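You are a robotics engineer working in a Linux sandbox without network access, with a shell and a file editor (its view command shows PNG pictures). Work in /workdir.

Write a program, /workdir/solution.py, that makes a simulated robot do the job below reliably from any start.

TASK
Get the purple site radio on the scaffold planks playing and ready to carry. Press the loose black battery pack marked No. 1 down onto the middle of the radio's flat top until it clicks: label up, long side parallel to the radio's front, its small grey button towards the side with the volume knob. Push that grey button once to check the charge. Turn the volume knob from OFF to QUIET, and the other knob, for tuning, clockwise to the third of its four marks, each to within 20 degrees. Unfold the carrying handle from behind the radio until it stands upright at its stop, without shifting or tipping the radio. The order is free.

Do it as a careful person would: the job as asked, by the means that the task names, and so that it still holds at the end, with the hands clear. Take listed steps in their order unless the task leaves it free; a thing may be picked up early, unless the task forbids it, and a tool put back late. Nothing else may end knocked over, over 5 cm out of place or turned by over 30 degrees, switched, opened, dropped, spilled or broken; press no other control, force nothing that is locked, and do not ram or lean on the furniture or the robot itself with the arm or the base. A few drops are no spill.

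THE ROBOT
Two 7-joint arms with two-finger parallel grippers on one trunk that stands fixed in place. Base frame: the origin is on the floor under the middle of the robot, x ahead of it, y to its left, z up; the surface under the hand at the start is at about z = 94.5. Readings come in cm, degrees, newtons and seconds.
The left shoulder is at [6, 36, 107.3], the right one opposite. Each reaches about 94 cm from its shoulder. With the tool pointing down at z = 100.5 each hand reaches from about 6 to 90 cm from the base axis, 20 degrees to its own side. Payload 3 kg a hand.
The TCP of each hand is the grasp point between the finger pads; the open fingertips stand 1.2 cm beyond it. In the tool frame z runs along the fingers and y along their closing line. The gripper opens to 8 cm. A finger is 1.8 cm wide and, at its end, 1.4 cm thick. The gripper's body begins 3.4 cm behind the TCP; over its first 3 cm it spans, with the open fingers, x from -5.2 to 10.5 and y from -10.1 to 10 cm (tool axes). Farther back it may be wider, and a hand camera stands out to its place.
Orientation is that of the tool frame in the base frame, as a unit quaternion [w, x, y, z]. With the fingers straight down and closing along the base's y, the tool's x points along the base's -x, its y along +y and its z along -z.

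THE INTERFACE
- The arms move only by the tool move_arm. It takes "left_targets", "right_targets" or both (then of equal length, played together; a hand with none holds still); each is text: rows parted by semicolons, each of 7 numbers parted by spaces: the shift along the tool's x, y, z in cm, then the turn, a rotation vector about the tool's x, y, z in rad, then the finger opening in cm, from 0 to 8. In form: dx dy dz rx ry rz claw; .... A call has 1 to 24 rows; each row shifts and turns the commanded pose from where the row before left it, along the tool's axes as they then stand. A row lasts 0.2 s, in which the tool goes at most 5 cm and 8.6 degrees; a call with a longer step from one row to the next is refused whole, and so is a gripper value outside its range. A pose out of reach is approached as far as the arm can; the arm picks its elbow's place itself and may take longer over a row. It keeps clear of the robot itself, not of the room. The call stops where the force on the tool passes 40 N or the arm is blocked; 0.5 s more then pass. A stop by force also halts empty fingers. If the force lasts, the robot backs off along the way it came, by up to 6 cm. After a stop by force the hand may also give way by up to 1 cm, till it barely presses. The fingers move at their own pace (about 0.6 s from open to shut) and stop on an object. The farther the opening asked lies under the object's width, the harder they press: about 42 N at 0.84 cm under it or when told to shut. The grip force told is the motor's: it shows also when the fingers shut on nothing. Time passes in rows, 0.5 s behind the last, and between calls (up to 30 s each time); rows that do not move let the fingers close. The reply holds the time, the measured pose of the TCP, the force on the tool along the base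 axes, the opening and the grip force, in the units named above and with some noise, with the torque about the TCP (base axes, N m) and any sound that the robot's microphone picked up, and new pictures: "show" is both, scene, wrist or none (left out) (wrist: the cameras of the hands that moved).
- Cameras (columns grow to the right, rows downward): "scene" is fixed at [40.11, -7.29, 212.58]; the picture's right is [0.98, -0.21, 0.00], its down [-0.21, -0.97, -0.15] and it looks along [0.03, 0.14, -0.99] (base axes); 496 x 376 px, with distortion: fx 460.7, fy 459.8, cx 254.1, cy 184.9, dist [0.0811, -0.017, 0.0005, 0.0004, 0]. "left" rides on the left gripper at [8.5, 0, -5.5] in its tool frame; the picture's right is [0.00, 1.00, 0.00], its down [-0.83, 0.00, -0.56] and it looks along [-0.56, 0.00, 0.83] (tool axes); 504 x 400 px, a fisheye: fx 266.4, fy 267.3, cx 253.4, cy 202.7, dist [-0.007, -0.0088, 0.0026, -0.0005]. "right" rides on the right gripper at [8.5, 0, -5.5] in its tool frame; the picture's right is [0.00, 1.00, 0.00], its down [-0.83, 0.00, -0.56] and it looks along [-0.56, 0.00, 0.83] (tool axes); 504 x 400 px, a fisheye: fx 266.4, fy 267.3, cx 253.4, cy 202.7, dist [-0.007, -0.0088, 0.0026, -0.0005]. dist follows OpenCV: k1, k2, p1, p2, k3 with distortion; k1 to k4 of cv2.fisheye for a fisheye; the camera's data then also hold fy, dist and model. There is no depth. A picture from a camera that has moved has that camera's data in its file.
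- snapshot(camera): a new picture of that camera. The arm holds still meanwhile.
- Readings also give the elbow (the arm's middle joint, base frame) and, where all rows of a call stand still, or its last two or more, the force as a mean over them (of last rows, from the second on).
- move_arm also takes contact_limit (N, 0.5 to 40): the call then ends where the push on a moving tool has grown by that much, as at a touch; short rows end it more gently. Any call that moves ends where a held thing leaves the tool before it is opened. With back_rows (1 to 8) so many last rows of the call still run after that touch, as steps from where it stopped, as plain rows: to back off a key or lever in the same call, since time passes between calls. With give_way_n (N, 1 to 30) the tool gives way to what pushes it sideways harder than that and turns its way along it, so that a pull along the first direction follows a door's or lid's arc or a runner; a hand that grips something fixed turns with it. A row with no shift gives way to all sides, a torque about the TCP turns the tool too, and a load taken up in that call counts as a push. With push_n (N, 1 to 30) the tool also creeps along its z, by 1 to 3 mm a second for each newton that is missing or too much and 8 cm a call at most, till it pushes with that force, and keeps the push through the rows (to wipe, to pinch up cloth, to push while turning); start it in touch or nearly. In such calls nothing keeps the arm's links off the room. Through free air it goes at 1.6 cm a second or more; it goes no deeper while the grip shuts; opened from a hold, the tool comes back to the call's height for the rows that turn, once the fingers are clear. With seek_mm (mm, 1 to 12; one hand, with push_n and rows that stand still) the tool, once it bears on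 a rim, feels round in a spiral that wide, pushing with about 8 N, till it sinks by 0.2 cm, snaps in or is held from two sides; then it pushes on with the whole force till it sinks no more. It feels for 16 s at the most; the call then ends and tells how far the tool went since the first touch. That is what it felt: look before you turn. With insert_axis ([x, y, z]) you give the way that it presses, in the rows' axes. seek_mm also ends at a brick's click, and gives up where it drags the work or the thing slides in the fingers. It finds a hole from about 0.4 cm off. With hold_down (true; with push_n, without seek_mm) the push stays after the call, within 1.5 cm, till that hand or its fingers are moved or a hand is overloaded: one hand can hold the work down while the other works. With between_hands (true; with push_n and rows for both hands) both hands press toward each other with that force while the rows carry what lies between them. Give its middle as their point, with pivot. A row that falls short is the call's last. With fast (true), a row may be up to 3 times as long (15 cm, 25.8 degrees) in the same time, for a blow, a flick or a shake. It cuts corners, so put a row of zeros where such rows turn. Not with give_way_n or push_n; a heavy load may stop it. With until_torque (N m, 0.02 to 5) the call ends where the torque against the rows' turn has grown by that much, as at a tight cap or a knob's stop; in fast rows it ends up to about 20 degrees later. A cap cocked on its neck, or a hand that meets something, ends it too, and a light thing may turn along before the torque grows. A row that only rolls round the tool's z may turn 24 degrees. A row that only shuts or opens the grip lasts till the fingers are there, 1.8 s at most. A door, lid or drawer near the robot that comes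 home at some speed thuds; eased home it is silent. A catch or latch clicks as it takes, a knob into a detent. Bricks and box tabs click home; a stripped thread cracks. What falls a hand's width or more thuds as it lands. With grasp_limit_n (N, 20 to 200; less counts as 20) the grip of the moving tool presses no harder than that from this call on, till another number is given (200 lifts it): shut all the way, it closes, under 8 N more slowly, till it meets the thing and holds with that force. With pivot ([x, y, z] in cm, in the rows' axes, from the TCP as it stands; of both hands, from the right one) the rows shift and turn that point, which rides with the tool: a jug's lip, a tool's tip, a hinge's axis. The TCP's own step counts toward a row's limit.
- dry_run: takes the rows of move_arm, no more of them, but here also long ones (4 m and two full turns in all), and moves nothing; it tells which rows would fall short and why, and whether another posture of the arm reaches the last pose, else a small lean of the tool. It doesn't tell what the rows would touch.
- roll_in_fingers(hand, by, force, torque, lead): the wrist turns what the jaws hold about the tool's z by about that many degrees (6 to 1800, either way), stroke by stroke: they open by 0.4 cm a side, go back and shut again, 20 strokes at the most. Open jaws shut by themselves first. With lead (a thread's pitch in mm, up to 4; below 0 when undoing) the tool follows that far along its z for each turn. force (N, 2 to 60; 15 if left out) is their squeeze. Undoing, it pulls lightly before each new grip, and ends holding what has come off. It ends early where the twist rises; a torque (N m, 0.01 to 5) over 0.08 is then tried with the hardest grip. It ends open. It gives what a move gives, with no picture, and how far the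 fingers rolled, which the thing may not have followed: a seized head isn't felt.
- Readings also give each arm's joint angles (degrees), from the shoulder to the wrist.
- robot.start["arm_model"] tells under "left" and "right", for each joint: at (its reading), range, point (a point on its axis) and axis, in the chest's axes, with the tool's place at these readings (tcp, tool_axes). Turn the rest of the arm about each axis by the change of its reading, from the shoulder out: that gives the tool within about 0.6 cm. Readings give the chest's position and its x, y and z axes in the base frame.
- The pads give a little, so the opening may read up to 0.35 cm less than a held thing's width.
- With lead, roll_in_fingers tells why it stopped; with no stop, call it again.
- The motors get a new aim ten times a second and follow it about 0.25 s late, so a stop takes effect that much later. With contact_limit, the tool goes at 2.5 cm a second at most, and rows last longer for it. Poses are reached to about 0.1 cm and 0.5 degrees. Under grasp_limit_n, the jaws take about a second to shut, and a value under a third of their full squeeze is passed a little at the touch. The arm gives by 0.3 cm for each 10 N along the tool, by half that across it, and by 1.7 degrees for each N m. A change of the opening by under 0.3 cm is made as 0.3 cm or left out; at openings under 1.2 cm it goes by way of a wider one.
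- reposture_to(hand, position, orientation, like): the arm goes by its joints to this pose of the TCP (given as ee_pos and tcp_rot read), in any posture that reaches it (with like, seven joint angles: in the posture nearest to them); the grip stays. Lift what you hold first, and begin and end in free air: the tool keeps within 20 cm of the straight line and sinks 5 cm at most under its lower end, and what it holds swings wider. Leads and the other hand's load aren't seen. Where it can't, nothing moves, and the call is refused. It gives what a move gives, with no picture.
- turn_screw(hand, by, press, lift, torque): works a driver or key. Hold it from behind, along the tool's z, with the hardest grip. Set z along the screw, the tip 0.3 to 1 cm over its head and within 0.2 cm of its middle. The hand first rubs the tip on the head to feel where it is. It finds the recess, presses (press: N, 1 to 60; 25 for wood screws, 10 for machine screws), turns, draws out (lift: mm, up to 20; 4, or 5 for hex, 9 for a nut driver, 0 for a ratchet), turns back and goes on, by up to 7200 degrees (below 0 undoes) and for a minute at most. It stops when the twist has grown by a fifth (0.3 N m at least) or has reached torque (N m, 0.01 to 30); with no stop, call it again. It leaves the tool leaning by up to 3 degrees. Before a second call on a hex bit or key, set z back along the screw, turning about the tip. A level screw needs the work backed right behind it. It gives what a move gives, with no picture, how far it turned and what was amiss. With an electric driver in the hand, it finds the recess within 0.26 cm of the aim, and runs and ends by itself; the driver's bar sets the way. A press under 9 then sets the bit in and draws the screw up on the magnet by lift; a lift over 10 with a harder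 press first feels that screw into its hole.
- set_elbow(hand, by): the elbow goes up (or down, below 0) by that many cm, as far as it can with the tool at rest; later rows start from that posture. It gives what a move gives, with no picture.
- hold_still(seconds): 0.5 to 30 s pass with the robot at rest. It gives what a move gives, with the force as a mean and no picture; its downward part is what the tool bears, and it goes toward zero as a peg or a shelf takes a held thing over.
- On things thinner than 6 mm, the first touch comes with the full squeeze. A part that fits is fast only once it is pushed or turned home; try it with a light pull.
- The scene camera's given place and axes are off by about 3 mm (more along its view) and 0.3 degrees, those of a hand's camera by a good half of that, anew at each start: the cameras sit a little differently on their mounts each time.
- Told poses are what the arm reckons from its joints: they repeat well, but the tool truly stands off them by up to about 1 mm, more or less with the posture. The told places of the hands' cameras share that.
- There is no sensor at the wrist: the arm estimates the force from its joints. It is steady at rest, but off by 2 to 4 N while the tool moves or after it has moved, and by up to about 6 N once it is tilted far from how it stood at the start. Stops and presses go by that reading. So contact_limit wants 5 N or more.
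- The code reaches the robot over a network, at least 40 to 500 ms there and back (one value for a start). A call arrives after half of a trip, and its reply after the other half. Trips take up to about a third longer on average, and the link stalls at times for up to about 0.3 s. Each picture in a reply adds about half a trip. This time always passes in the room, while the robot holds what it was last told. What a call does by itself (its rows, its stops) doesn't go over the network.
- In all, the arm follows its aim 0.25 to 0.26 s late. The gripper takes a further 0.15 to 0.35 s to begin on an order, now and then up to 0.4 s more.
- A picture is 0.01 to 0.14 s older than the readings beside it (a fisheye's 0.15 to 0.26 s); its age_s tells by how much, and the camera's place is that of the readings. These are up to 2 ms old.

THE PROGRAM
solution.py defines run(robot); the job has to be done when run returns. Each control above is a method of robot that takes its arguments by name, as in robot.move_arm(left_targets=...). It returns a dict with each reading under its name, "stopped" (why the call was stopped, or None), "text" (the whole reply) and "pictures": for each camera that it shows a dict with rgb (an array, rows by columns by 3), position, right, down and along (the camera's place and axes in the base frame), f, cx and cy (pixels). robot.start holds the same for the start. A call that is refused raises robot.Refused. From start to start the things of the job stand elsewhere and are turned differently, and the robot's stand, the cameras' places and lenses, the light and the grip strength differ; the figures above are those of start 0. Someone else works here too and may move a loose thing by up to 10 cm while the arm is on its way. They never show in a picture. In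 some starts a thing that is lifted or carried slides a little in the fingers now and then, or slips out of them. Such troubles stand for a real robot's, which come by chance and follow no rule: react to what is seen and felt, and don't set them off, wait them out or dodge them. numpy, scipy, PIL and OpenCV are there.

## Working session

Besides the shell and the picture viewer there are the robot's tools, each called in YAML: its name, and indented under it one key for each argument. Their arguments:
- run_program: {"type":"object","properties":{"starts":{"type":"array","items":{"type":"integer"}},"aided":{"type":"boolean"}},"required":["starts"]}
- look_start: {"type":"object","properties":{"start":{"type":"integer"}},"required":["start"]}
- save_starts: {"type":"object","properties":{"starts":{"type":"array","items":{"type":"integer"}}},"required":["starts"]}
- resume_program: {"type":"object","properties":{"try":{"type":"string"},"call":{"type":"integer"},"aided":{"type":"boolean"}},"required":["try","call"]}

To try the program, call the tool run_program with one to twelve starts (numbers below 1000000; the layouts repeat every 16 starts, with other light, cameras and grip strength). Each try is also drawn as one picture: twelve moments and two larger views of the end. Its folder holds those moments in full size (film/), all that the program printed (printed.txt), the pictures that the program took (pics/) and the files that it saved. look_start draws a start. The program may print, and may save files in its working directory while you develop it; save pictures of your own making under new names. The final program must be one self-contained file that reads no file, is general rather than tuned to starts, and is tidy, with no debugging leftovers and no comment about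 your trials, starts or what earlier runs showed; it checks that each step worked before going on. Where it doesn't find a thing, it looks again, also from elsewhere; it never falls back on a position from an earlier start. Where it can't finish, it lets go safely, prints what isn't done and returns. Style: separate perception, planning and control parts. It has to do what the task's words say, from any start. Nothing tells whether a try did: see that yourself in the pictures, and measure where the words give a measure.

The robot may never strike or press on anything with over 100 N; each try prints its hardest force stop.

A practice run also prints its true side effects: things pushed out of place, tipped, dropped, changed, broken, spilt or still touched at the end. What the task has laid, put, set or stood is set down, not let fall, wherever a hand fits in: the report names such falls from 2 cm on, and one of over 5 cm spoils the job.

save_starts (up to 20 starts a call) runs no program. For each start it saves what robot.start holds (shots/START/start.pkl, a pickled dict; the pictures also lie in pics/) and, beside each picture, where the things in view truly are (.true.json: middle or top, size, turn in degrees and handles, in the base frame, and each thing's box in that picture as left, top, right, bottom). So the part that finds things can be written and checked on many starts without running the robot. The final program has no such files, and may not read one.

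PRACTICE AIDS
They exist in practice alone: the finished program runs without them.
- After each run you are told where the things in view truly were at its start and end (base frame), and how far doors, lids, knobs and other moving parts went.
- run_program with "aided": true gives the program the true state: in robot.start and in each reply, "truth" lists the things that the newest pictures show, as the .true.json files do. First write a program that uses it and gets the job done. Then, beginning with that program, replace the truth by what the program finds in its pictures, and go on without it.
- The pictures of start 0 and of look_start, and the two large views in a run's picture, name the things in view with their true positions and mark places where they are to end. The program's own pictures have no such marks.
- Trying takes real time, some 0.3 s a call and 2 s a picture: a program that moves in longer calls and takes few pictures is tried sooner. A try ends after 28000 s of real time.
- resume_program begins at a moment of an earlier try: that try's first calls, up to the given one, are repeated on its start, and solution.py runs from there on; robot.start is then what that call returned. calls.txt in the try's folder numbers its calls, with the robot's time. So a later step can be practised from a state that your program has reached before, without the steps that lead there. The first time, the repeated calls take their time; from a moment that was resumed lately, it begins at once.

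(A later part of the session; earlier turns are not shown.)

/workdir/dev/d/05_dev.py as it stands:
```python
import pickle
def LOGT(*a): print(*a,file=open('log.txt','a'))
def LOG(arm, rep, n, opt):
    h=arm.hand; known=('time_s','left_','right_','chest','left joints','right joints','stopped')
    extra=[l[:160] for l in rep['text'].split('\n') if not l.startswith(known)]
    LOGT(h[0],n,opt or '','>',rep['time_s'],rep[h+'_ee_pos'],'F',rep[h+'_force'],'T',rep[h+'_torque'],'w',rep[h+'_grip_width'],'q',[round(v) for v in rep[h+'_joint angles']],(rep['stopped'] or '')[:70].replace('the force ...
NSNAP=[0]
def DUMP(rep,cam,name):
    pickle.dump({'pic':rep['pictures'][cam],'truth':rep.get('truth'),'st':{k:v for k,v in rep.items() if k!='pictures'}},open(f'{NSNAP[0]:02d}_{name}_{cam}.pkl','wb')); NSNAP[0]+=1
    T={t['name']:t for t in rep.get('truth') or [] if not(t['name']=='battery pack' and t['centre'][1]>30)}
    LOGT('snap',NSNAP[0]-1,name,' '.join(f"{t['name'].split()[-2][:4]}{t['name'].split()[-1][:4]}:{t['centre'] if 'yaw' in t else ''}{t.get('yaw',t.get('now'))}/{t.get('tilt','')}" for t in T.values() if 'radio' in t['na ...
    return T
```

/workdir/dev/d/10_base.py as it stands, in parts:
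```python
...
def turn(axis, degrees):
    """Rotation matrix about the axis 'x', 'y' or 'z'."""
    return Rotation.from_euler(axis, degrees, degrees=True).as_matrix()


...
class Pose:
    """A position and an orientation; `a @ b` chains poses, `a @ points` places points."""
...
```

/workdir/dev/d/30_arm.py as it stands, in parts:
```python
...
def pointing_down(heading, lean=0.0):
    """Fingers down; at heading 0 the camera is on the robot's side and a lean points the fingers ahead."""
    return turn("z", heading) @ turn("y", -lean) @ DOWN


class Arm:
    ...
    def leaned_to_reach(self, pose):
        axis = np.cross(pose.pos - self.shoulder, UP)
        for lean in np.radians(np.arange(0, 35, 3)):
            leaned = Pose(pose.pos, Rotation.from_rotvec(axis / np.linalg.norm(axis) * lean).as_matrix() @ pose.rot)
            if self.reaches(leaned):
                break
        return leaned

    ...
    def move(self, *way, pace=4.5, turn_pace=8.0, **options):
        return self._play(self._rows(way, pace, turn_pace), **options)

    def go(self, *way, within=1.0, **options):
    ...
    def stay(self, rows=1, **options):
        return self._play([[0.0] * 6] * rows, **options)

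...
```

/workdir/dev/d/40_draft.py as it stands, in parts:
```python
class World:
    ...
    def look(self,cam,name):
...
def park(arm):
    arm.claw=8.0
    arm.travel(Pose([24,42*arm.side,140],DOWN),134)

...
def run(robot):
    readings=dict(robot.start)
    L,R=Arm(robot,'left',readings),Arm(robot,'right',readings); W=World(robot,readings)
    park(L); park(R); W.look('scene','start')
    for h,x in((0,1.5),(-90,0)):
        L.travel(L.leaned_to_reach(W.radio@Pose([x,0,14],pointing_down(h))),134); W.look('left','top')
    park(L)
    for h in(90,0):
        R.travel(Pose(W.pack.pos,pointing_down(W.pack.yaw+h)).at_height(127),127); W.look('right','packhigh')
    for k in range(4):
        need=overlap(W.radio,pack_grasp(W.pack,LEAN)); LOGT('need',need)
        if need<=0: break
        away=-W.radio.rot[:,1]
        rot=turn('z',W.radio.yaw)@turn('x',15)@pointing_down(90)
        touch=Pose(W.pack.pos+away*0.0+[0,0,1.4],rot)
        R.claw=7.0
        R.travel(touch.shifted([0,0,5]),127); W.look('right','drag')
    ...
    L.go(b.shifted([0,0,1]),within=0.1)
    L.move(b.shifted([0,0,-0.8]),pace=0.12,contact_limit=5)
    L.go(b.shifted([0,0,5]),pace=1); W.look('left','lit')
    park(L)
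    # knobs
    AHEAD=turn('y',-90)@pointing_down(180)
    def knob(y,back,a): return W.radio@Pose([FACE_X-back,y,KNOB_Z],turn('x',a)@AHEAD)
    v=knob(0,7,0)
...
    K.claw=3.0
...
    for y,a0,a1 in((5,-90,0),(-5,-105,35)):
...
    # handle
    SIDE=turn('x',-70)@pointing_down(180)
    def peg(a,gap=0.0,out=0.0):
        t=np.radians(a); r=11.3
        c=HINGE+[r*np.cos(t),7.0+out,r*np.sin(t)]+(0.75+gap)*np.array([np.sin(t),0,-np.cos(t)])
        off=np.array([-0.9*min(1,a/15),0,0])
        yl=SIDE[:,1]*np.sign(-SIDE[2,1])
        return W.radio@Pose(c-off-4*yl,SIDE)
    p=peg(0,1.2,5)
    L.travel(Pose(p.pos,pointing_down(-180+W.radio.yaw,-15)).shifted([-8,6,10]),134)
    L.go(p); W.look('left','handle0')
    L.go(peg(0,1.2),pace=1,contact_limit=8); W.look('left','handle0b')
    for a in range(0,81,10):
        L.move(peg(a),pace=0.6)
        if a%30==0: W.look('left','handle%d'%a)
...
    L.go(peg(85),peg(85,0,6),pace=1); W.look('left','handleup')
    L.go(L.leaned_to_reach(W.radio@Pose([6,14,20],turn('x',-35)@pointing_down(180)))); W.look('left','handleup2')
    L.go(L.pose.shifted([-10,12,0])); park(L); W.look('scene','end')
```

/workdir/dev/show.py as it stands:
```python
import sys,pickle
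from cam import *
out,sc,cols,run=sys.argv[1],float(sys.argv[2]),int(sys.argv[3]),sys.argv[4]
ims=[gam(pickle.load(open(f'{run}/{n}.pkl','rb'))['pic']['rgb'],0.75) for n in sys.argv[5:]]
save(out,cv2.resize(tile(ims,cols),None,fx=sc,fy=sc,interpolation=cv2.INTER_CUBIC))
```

```bash
cd /workdir/dev/d && python - <<'EOF'
s=open('40_draft.py').read()
a=s.index("    # knobs"); b=s.index("    # handle")
k=s[a:b]
k=k.replace("    R.claw=3.0\n","    K=R if W.radio.pos[1]>0 else L\n    K.claw=3.0\n").replace("R.travel","K.travel").replace("R.go","K.go").replace("R.move","K.move").replace("R.grip","K.grip").replace("park(R)","park(K)").replace("'right'","K.hand").replace("[30,-20,135]","[30,20*K.side,135]")
s=s[:a]+k+s[b:]
s=s.replace("""    for a in range(82,95,2):
        L.move(peg(a),pace=0.2); W.look('left','handle%d'%a)
        if W.T.get('radio carrying handle',{}).get('now',0)>89.5: break
""","""    L.go(peg(74),peg(74,0,6),pace=1); L.go(L.leaned_to_reach(W.radio@Pose([6,14,20],turn('x',-35)@pointing_down(180)))); W.look('left','handlehalf')
    L.go(peg(70,0,6),peg(70),pace=2)
    L.move(peg(80),peg(88),pace=0.4)
    for a in (90,91.5,93):
        L.move(peg(a),pace=0.2); L.stay(3)
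""")
open('40_draft.py','w').write(s)
EOF
cat 10_base.py 05_dev.py 30_arm.py 40_draft.py > ../../solution.py; python show.py 2>/dev/null; cd ..; python show.py /tmp/a.png 0.7 4 ../runs/021_start13 01_top_left 02_top_left 03_packhigh_right 05_drag_right 07_packlow_right 08_held_right 09_carry_right 11_ontop_left 12_ontoplow_left 14_hover_left 16_seated_left 17_lit_left 18_front_right 19_knob_right 22_front_right 23_handle0_left 33_handle92_left 34_handleup_left 35_handleup2_left 36_end_scene
```

```text
(no output)
```

View /tmp/a.png

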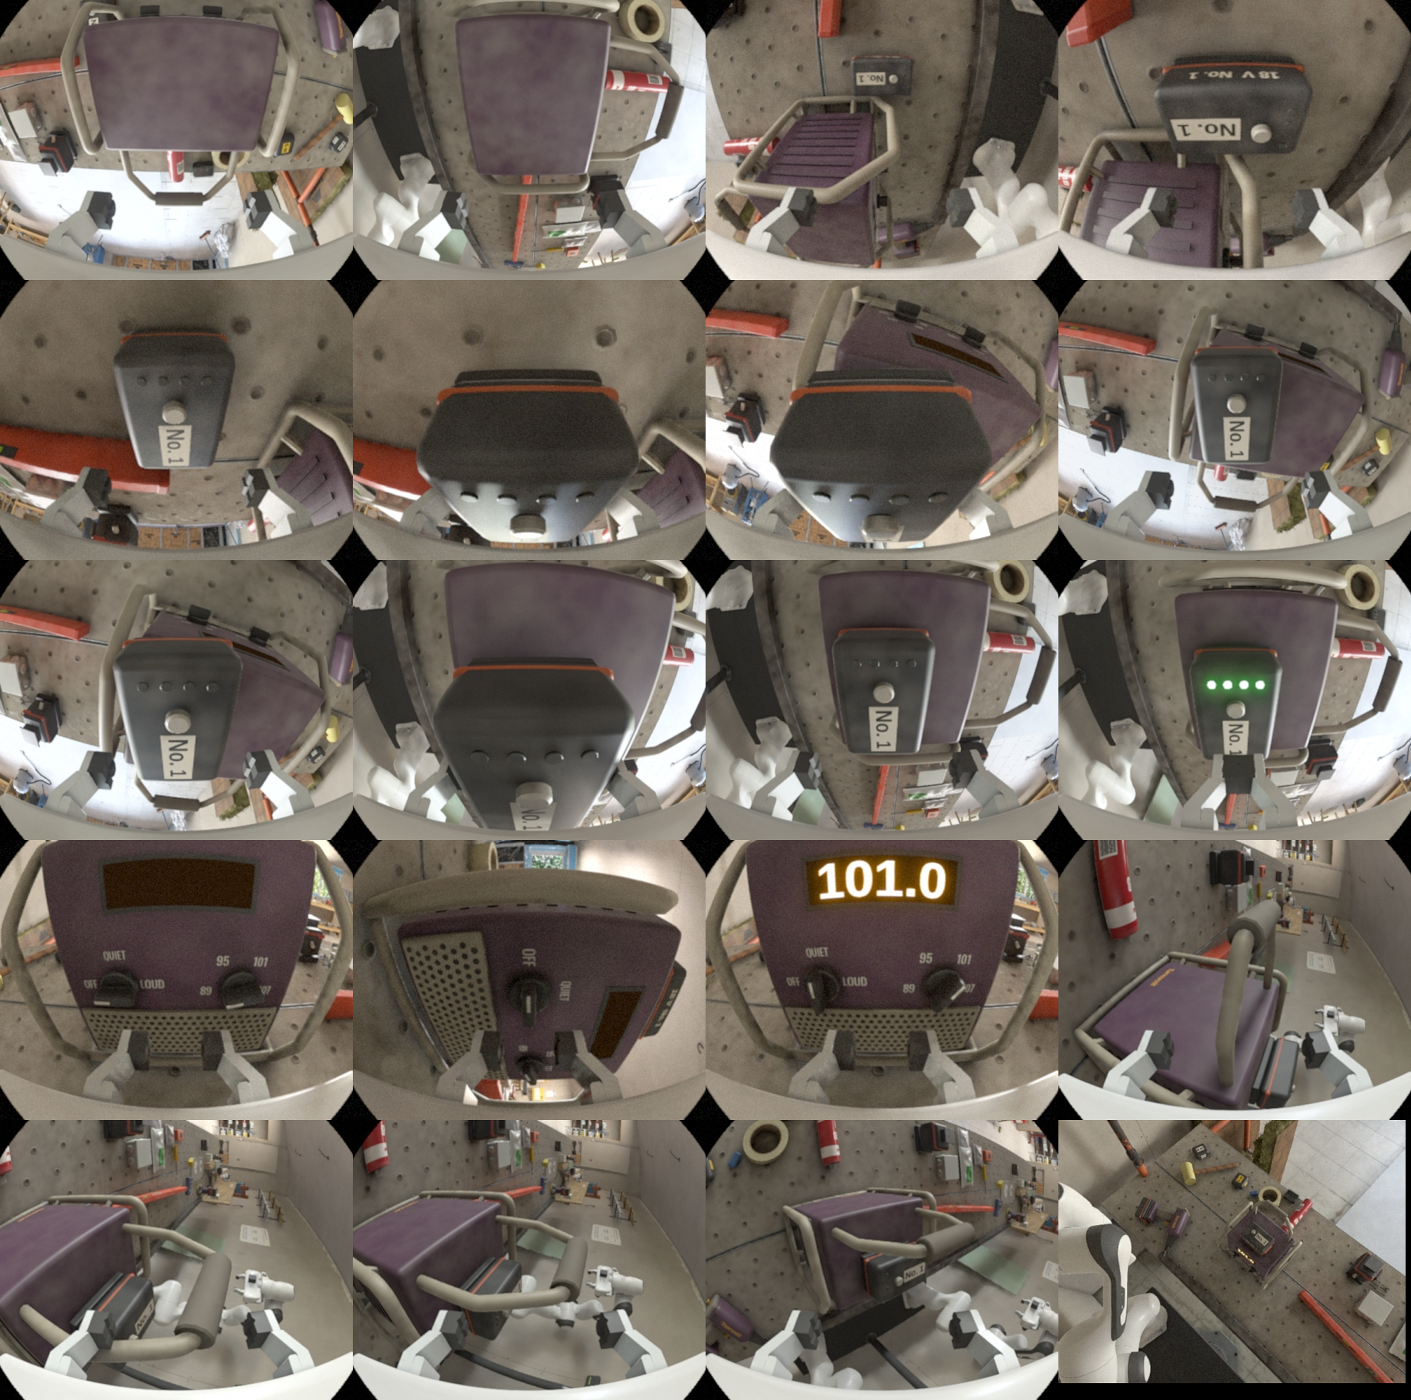

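```bash
cd /workdir; ls; ls dev dev/d runs; cat dev/d/10_base.py dev/d/05_dev.py dev/d/30_arm.py
```

```text
dev
pics
runs
shots
solution.py
start0
dev:
cam.py
ctl0.py
d
e1.py
e2.py
e3.py
e4.py
e5.py
e6.py
e7.py
e8.py
e9.py
kin.py
l.sh
lg.sh
lg2.sh
mont.py
show.py
t1.py
t2.py
t3.py
t4.py
t5.py
t6.py
t7.py

dev/d:
05_dev.py
10_base.py
30_arm.py
40_draft.py

runs:
002_start0
003_start5
004_start5
005_start5
006_start5
007_start5
008_start5
009_start5
010_start5
011_start5
012_start14
013_start5
014_start5
015_start5
016_start5
017_start5
018_start5
019_start5
020_start13
020_start8
021_start13
021_start8
import numpy as np
import cv2
from scipy.spatial.transform import Rotation


class Trouble(Exception):
    """A step did not go as planned."""


def turn(axis, degrees):
    """Rotation matrix about the axis 'x', 'y' or 'z'."""
    return Rotation.from_euler(axis, degrees, degrees=True).as_matrix()


def wrap(degrees, around=0.0):
    """The same angle, within half a turn of `around`."""
    return (degrees - around + 180.0) % 360.0 - 180.0 + around


class Pose:
    """A position and an orientation; `a @ b` chains poses, `a @ points` places points."""

    def __init__(self, pos=(0, 0, 0), rot=None):
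        self.pos = np.array(pos, float)
        self.rot = np.eye(3) if rot is None else np.array(rot, float)

    def __matmul__(self, other):
        if isinstance(other, Pose):
            return Pose(self @ other.pos, self.rot @ other.rot)
        return np.asarray(other, float) @ self.rot.T + self.pos

    def inverse(self):
        return Pose(-self.rot.T @ self.pos, self.rot.T)

    def shifted(self, by):
        return Pose(self.pos + by, self.rot)

    def at_height(self, z):
        return Pose([self.pos[0], self.pos[1], z], self.rot)

    def backed(self, distance):
        return self.shifted(-distance * self.rot[:, 2])

    @property
    def yaw(self):
        return np.degrees(np.arctan2(self.rot[1, 0], self.rot[0, 0]))

    def level(self):
        return Pose(self.pos, turn("z", self.yaw))


PLANKS_Z = 94.5
RADIO_TOP_Z = PLANKS_Z + 26.2
PACK_SIZE = np.array([11.2, 7.2, 5.8])
SEAT = Pose([-2.2, 0, PACK_SIZE[2]], turn("z", -90))
HINGE = np.array([6.35, 0, -1.9])
FACE_X = -8.15
KNOB_Z = -12.7
BUTTON = np.array([-2.0, 0, 0.5])
import pickle
def LOGT(*a): print(*a,file=open('log.txt','a'))
def LOG(arm, rep, n, opt):
    h=arm.hand; known=('time_s','left_','right_','chest','left joints','right joints','stopped')
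    extra=[l[:160] for l in rep['text'].split('\n') if not l.startswith(known)]
    LOGT(h[0],n,opt or '','>',rep['time_s'],rep[h+'_ee_pos'],'F',rep[h+'_force'],'T',rep[h+'_torque'],'w',rep[h+'_grip_width'],'q',[round(v) for v in rep[h+'_joint angles']],(rep['stopped'] or '')[:70].replace('the force on the tool changed by as much','CONTACT'),extra or '')
NSNAP=[0]
def DUMP(rep,cam,name):
    pickle.dump({'pic':rep['pictures'][cam],'truth':rep.get('truth'),'st':{k:v for k,v in rep.items() if k!='pictures'}},open(f'{NSNAP[0]:02d}_{name}_{cam}.pkl','wb')); NSNAP[0]+=1
    T={t['name']:t for t in rep.get('truth') or [] if not(t['name']=='battery pack' and t['centre'][1]>30)}
    LOGT('snap',NSNAP[0]-1,name,' '.join(f"{t['name'].split()[-2][:4]}{t['name'].split()[-1][:4]}:{t['centre'] if 'yaw' in t else ''}{t.get('yaw',t.get('now'))}/{t.get('tilt','')}" for t in T.values() if 'radio' in t['name'] or 'batt' in t['name']))
    return T


DOWN = np.diag([-1.0, 1.0, -1.0])
UP = np.array([0.0, 0.0, 1.0])


def pointing_down(heading, lean=0.0):
    """Fingers down; at heading 0 the camera is on the robot's side and a lean points the fingers ahead."""
    return turn("z", heading) @ turn("y", -lean) @ DOWN


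class Arm:
    MAX_ROWS = 24

    def __init__(self, robot, hand, readings):
        self.robot, self.hand, self.readings = robot, hand, readings
        start = robot.start
        self.shoulder = np.add(start["chest position"], np.array(start["arm_model"][hand]["point"][0]) @ start["chest axes"])
        self.side = 1 if hand == "left" else -1
        self.claw = 8.0

    @property
    def pose(self):
        w, x, y, z = self.readings[f"{self.hand}_tcp_rot"]
        return Pose(self.readings[f"{self.hand}_ee_pos"], Rotation.from_quat([x, y, z, w]).as_matrix())

    @property
    def force(self):
        return np.array(self.readings[f"{self.hand}_force"])

    @property
    def width(self):
        return self.readings[f"{self.hand}_grip_width"]

    def stretch(self, pose):
        along = pose.rot[:, 2]
        way = self.shoulder - pose.backed(20.7).pos
        return np.hypot(way @ along, np.linalg.norm(np.cross(way, along)) - 8.8)

    def reaches(self, pose):
        return self.stretch(pose) < 70.5

    def leaned_to_reach(self, pose):
        axis = np.cross(pose.pos - self.shoulder, UP)
        for lean in np.radians(np.arange(0, 35, 3)):
            leaned = Pose(pose.pos, Rotation.from_rotvec(axis / np.linalg.norm(axis) * lean).as_matrix() @ pose.rot)
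            if self.reaches(leaned):
                break
        return leaned

    def _rows(self, way, pace, turn_pace):
        rows, here = [], self.pose
        for goal in way:
            spin = Rotation.from_matrix(here.rot.T @ goal.rot).as_rotvec()
            shift = goal.pos - here.pos
            count = max(1, int(np.ceil(max(np.linalg.norm(shift) / pace, np.degrees(np.linalg.norm(spin)) / turn_pace))))
            for i in range(count):
                rot = here.rot @ Rotation.from_rotvec(spin * i / count).as_matrix()
                rows.append([*(rot.T @ shift / count), *(spin / count)])
            here = goal
        return rows

    def _play(self, rows, **options):
        texts = []
        for i in range(0, len(rows), self.MAX_ROWS):
            targets = "; ".join(" ".join(f"{v:.4f}" for v in (*row, self.claw)) for row in rows[i:i + self.MAX_ROWS])
            reply = self.robot.move_arm(**{f"{self.hand}_targets": targets}, **options)
            self.readings.update(reply)
            LOG(self, reply, len(rows), options)
            texts.append(reply["text"])
            if reply["stopped"]:
                break
        return {"stopped": reply["stopped"], "heard": " ".join(l for t in texts for l in t.splitlines() if l.startswith("heard"))}

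    def move(self, *way, pace=4.5, turn_pace=8.0, **options):
        return self._play(self._rows(way, pace, turn_pace), **options)

    def go(self, *way, within=1.0, **options):
        for _ in range(3):
            result = self.move(*way, **options)
            miss = np.linalg.norm(self.pose.pos - way[-1].pos)
            if result["stopped"] or miss < within:
                break
            way = way[-1:]
        if result["stopped"] or miss > 1.0:
            raise Trouble(f"the {self.hand} hand did not get where it was sent")

    def stay(self, rows=1, **options):
        return self._play([[0.0] * 6] * rows, **options)

    def grip(self, claw, **options):
        self.claw = claw
        return self.stay(**options)

    def ease(self, push=3.0):
        for _ in range(5):
            self.stay(3)
            excess = self.force[2] - push
            if excess < 2.0:
                return
            self.move(self.pose.shifted(UP * excess / 22.0), pace=0.3)

    @property
    def heading(self):
        """Heading of the hand about the vertical, unwrapped by the last joint."""
        rot, way = self.pose.rot, self.pose.pos - self.shoulder
        guess = np.degrees(np.arctan2(way[1], way[0])) + self.side * self.readings[f"{self.hand}_joint angles"][6]
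        return wrap(np.degrees(np.arctan2(-rot[0, 1], rot[1, 1])), guess)

    def travel(self, goal, height, **options):
        """Up to `height`, across while the wrist turns the way that its range allows, then down to the goal."""
        here = self.pose
        start = self.heading
        end = wrap(np.degrees(np.arctan2(-goal.rot[0, 1], goal.rot[1, 1])), -65 * self.side)
        way = [here.at_height(max(height, here.pos[2]))] if here.pos[2] < height - 0.5 else []
        high = (way[-1] if way else here).pos, goal.at_height(max(height, goal.pos[2])).pos
        if abs(end - start) > 120:
            way.append(Pose(np.mean(high, axis=0), pointing_down((start + end) / 2)))
        self.go(*way, Pose(high[1], goal.rot), goal, **options)
```

```bash
cd /workdir; cat dev/d/40_draft.py; cat dev/cam.py; cat dev/show.py; cat dev/l.sh
```

```text
class World:
    def __init__(self, robot, readings):
        self.robot=robot; self.readings=readings; self.radio=self.pack=None
    def look(self,cam,name):
        self.robot.hold_still(seconds=0.5); rep=self.robot.snapshot(camera=cam); T=DUMP(rep,cam,name); self.T=T
        if 'site radio' in T:
            t=T['site radio']; R=turn('z',t['yaw']+90); self.radio=Pose(np.array(t['centre'])+R@[1.05+0.22*t['tilt']*-1,0,12.4],R)
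        if 'battery pack' in T:
            t=T['battery pack']; self.pack=Pose(np.array(t['centre'])+[0,0,2.9],turn('z',t['yaw']))
        elif 'battery gauge button' in T and self.pack is None:
            self.pack=Pose(np.array(T['battery gauge button']['centre'])+[2,0,-0.4])

def park(arm):
    arm.claw=8.0
    arm.travel(Pose([24,42*arm.side,140],DOWN),134)

def hand_outline():
    body=[(x,y) for x in(-3.5,3.5) for y in np.linspace(-10.1,10.1,9)]
    return np.array([(x,y,-3.4) for x,y in body+[(x,y) for x in(-6,11) for y in(-4,4)]])

def overlap(radio,tool):
    p=radio.inverse()@(tool@hand_outline())
    near=(p[:,0]>-12.2-1.2)&(p[:,0]<25)
    return max([0]+list(p[near,1]+13.6+1.2))

LEAN=10
def pack_grasp(pack,lean,heading=None):
    return Pose(pack.pos-[0,0,1.7],pointing_down(pack.yaw if heading is None else heading,lean))

def run(robot):
    readings=dict(robot.start)
    L,R=Arm(robot,'left',readings),Arm(robot,'right',readings); W=World(robot,readings)
    park(L); park(R); W.look('scene','start')
    for h,x in((0,1.5),(-90,0)):
        L.travel(L.leaned_to_reach(W.radio@Pose([x,0,14],pointing_down(h))),134); W.look('left','top')
    park(L)
    for h in(90,0):
        R.travel(Pose(W.pack.pos,pointing_down(W.pack.yaw+h)).at_height(127),127); W.look('right','packhigh')
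    for k in range(4):
        need=overlap(W.radio,pack_grasp(W.pack,LEAN)); LOGT('need',need)
        if need<=0: break
        away=-W.radio.rot[:,1]
        rot=turn('z',W.radio.yaw)@turn('x',15)@pointing_down(90)
        touch=Pose(W.pack.pos+away*0.0+[0,0,1.4],rot)
        R.claw=7.0
        R.travel(touch.shifted([0,0,5]),127); W.look('right','drag')
        touch=Pose(W.pack.pos+[0,0,1.4],rot)
        R.go(touch.shifted([0,0,1]))
        R.move(touch.shifted([0,0,-1]),pace=0.3,contact_limit=6)
        R.move(R.pose.shifted([0,0,-0.9]),pace=0.3)
        R.move(R.pose.shifted(away*(need+1.0)),pace=0.4)
        R.go(R.pose.shifted([0,0,6]),pace=1); W.look('right','dragged')
    R.claw=8.0
    R.travel(pack_grasp(W.pack,LEAN).shifted([0,0,6.5]),127); W.look('right','packlow')
    g=pack_grasp(W.pack,LEAN)
    R.go(g.shifted([0,0,4]),within=0.1)
    R.move(g,pace=0.5,contact_limit=8); R.grip(0,grasp_limit_n=200)
    held=R.pose.inverse()@W.pack
    R.go(R.pose.shifted([0,0,4]),pace=1); W.look('right','held')
    for x,y,h in [(-1.5,-5,0),(-1.5,-6.5,0),(-2.5,-6.5,15),(-3.5,-6.6,15),(-5,-6.7,15)]:
        put=W.radio@Pose([x,y,5.8-1.7],pointing_down(h,LEAN))
        if R.reaches(put.shifted([0,0,3.2])): break
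    LOGT('put',x,y,h,R.stretch(put.shifted([0,0,3.2])))
    R.travel(put.shifted([0,0,3.2]),put.pos[2]+3.2,pace=3); W.look('right','carry')
    R.move(put.shifted([0,0,-1]),pace=0.35,contact_limit=6); R.grip(8)
    R.go(R.pose.backed(4.5),pace=1); R.go(R.pose.shifted([-8,-12,2]))
    park(R); W.look('scene','ontop')
    L.travel(L.leaned_to_reach(Pose(W.pack.pos,pointing_down(W.pack.yaw)).at_height(134)),134); W.look('left','ontop')
    g=pack_grasp(W.pack,0)
    L.go(g.shifted([0,0,4.5]),within=0.1); W.look('left','ontoplow')
    L.move(g,pace=0.5,contact_limit=8); L.grip(0,grasp_limit_n=200); W.look('left','gripped')
    held=L.pose.inverse()@W.pack
    L.go(L.pose.shifted([0,0,2]),pace=1)
    seat=W.radio@SEAT@held.inverse()
    L.go(seat.shifted([0,0,2]),pace=2,turn_pace=6); W.look('left','hover')
    held=L.pose.inverse()@W.pack; seat=W.radio@SEAT@held.inverse()
    L.go(seat.shifted([0,0,0.8]),within=0.1,pace=0.5)
    L.move(seat.shifted([0,0,-1]),pace=0.2,contact_limit=6)
    r=L.stay(15,push_n=30); W.look('left','pressed')
    if 'snap' not in r['heard']:
        L.go(seat.shifted([0,0,0.8]),within=0.1,pace=0.5)
        r=L.stay(5,push_n=30,seek_mm=8)
    L.ease(); L.grip(8); L.go(L.pose.shifted([0,0,8]),pace=1.5); W.look('left','seated')
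    L.grip(0,grasp_limit_n=20)
    b=Pose(W.pack@BUTTON+[0,0,1.2],L.pose.rot)
    L.go(b.shifted([0,0,1]),within=0.1)
    L.move(b.shifted([0,0,-0.8]),pace=0.12,contact_limit=5)
    L.go(b.shifted([0,0,5]),pace=1); W.look('left','lit')
    park(L)
    # knobs
    AHEAD=turn('y',-90)@pointing_down(180)
    def knob(y,back,a): return W.radio@Pose([FACE_X-back,y,KNOB_Z],turn('x',a)@AHEAD)
    v=knob(0,7,0)
    K=R if W.radio.pos[1]>0 else L
    K.claw=3.0
    ready=Pose([30,20*K.side,135],pointing_down(180)); K.travel(ready,134)
    K.go(v.at_height(128),v); W.look(K.hand,'front')
    for y,a0,a1 in((5,-90,0),(-5,-105,35)):
        K.go(knob(y,5.5,a0)); W.look(K.hand,'knob')
        K.go(knob(y,4,a0),within=0.1); K.move(knob(y,2.1,a0),pace=0.4,contact_limit=6); K.grip(0,grasp_limit_n=20)
        K.move(knob(y,2.1,a1),turn_pace=6); K.grip(3.0)
        K.go(knob(y,5.5,a1),pace=1)
        K.go(knob(0,7,0)); W.look(K.hand,'front')
    K.go(v.at_height(128),ready); park(K)
    # handle
    SIDE=turn('x',-70)@pointing_down(180)
    def peg(a,gap=0.0,out=0.0):
        t=np.radians(a); r=11.3
        c=HINGE+[r*np.cos(t),7.0+out,r*np.sin(t)]+(0.75+gap)*np.array([np.sin(t),0,-np.cos(t)])
        off=np.array([-0.9*min(1,a/15),0,0])
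        yl=SIDE[:,1]*np.sign(-SIDE[2,1])
        return W.radio@Pose(c-off-4*yl,SIDE)
    p=peg(0,1.2,5)
    L.travel(Pose(p.pos,pointing_down(-180+W.radio.yaw,-15)).shifted([-8,6,10]),134)
    L.go(p); W.look('left','handle0')
    L.go(peg(0,1.2),pace=1,contact_limit=8); W.look('left','handle0b')
    for a in range(0,81,10):
        L.move(peg(a),pace=0.6)
        if a%30==0: W.look('left','handle%d'%a)
    L.go(peg(74),peg(74,0,6),pace=1); L.go(L.leaned_to_reach(W.radio@Pose([6,14,20],turn('x',-35)@pointing_down(180)))); W.look('left','handlehalf')
    L.go(peg(70,0,6),peg(70),pace=2)
    L.move(peg(80),peg(88),pace=0.4)
    for a in (90,91.5,93):
        L.move(peg(a),pace=0.2); L.stay(3)
    L.go(peg(85),peg(85,0,6),pace=1); W.look('left','handleup')
    L.go(L.leaned_to_reach(W.radio@Pose([6,14,20],turn('x',-35)@pointing_down(180)))); W.look('left','handleup2')
    L.go(L.pose.shifted([-10,12,0])); park(L); W.look('scene','end')
import numpy as np, cv2
class Cam:
    def __init__(s,p):
        s.rgb=np.asarray(p['rgb']); s.pos=np.array(p['position'],float)
        s.R=np.array([p['right'],p['down'],p['along']],float)
        s.f=np.array([p['f'],p.get('fy',p['f'])]); s.c=np.array([p['cx'],p['cy']]); s.k=np.array(p.get('dist',[0]*5),float); s.fish=p.get('model')=='fisheye'
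    def project(s,P):
        P=np.asarray(P,float); v=(P-s.pos)@s.R.T; k=s.k
        if s.fish:
            r=np.hypot(v[...,0],v[...,1])+1e-9; t=np.arctan2(r,v[...,2]); t2=t*t
            xy=v[...,:2]*(t*(1+t2*(k[0]+t2*(k[1]+t2*(k[2]+t2*k[3]))))/r)[...,None]
        else:
            x,y=v[...,0]/v[...,2],v[...,1]/v[...,2]; r2=np.minimum(x*x+y*y,2); g=1+r2*(k[0]+r2*(k[1]+r2*k[4]))
            xy=np.stack([x*g+2*k[2]*x*y+k[3]*(r2+2*x*x),y*g+k[2]*(r2+2*y*y)+2*k[3]*x*y],-1)
        return xy*s.f+s.c
    def ray(s,uv):
        uv=np.array(uv,float).reshape(-1,1,2); K=np.array([[s.f[0],0,s.c[0]],[0,s.f[1],s.c[1]],[0,0,1]])
        n=(cv2.fisheye.undistortPoints(uv,K,s.k[:4]) if s.fish else cv2.undistortPoints(uv,K,s.k)).reshape(-1,2)
        d=np.c_[n,np.ones(len(n))]@s.R
        return d/np.linalg.norm(d,axis=1,keepdims=True)
    def hit(s,uv,p0,n):
        d=s.ray(uv); n=np.array(n,float); return s.pos+d*(((np.array(p0)-s.pos)@n)/(d@n))[:,None]
    def plane(s,o,u,v,ur,vr,res):
        a,b=np.meshgrid(np.arange(ur[0],ur[1],res),np.arange(vr[0],vr[1],res))
        P=np.array(o,float)+a[...,None]*np.array(u,float)+b[...,None]*np.array(v,float)
        m=s.project(P).astype(np.float32)
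        return cv2.remap(s.rgb,m[...,0],m[...,1],cv2.INTER_CUBIC)
def grid(im,ur,vr,res,step,fu=lambda a:a,fv=lambda a:a,col=(0,255,255)):
    im=im.copy(); ov=im.copy()
    for a in np.arange(np.ceil(ur[0]/step)*step,ur[1],step):
        x=int(round((a-ur[0])/res)); cv2.line(ov,(x,0),(x,im.shape[0]),col,1); cv2.putText(im,f'{fu(a):g}',(x+1,10),0,0.35,col,1);cv2.putText(ov,f'{fu(a):g}',(x+1,10),0,0.35,col,1)
    for a in np.arange(np.ceil(vr[0]/step)*step,vr[1],step):
        y=int(round((a-vr[0])/res)); cv2.line(ov,(0,y),(im.shape[1],y),col,1); cv2.putText(im,f'{fv(a):g}',(0,y-2),0,0.35,col,1);cv2.putText(ov,f'{fv(a):g}',(0,y-2),0,0.35,col,1)
    return cv2.addWeighted(im,0.75,ov,0.25,0)
def gam(im,g=0.6): return (255*(im/255.)**g).astype(np.uint8)
def save(f,im): cv2.imwrite(f,im[...,::-1])
def tile(ims,cols):
    h=max(i.shape[0] for i in ims); w=max(i.shape[1] for i in ims)
    ims=[cv2.copyMakeBorder(i,0,h-i.shape[0],0,w-i.shape[1],0) for i in ims]
    while len(ims)%cols: ims.append(np.zeros_like(ims[0]))
    return np.vstack([np.hstack(ims[i:i+cols]) for i in range(0,len(ims),cols)])
import sys,pickle
from cam import *
out,sc,cols,run=sys.argv[1],float(sys.argv[2]),int(sys.argv[3]),sys.argv[4]
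ims=[gam(pickle.load(open(f'{run}/{n}.pkl','rb'))['pic']['rgb'],0.75) for n in sys.argv[5:]]
save(out,cv2.resize(tile(ims,cols),None,fx=sc,fy=sc,interpolation=cv2.INTER_CUBIC))
cat /workdir/runs/$1/log.txt | sed 's/ T \[[^]]*\]//; s/gaugbutt:-0.0\/ //; s/voluknob:0.0\/ tuniknob:0.0\/ //; s/carrhand:-0.0\/ //' | cut -c1-${2:-260}
```

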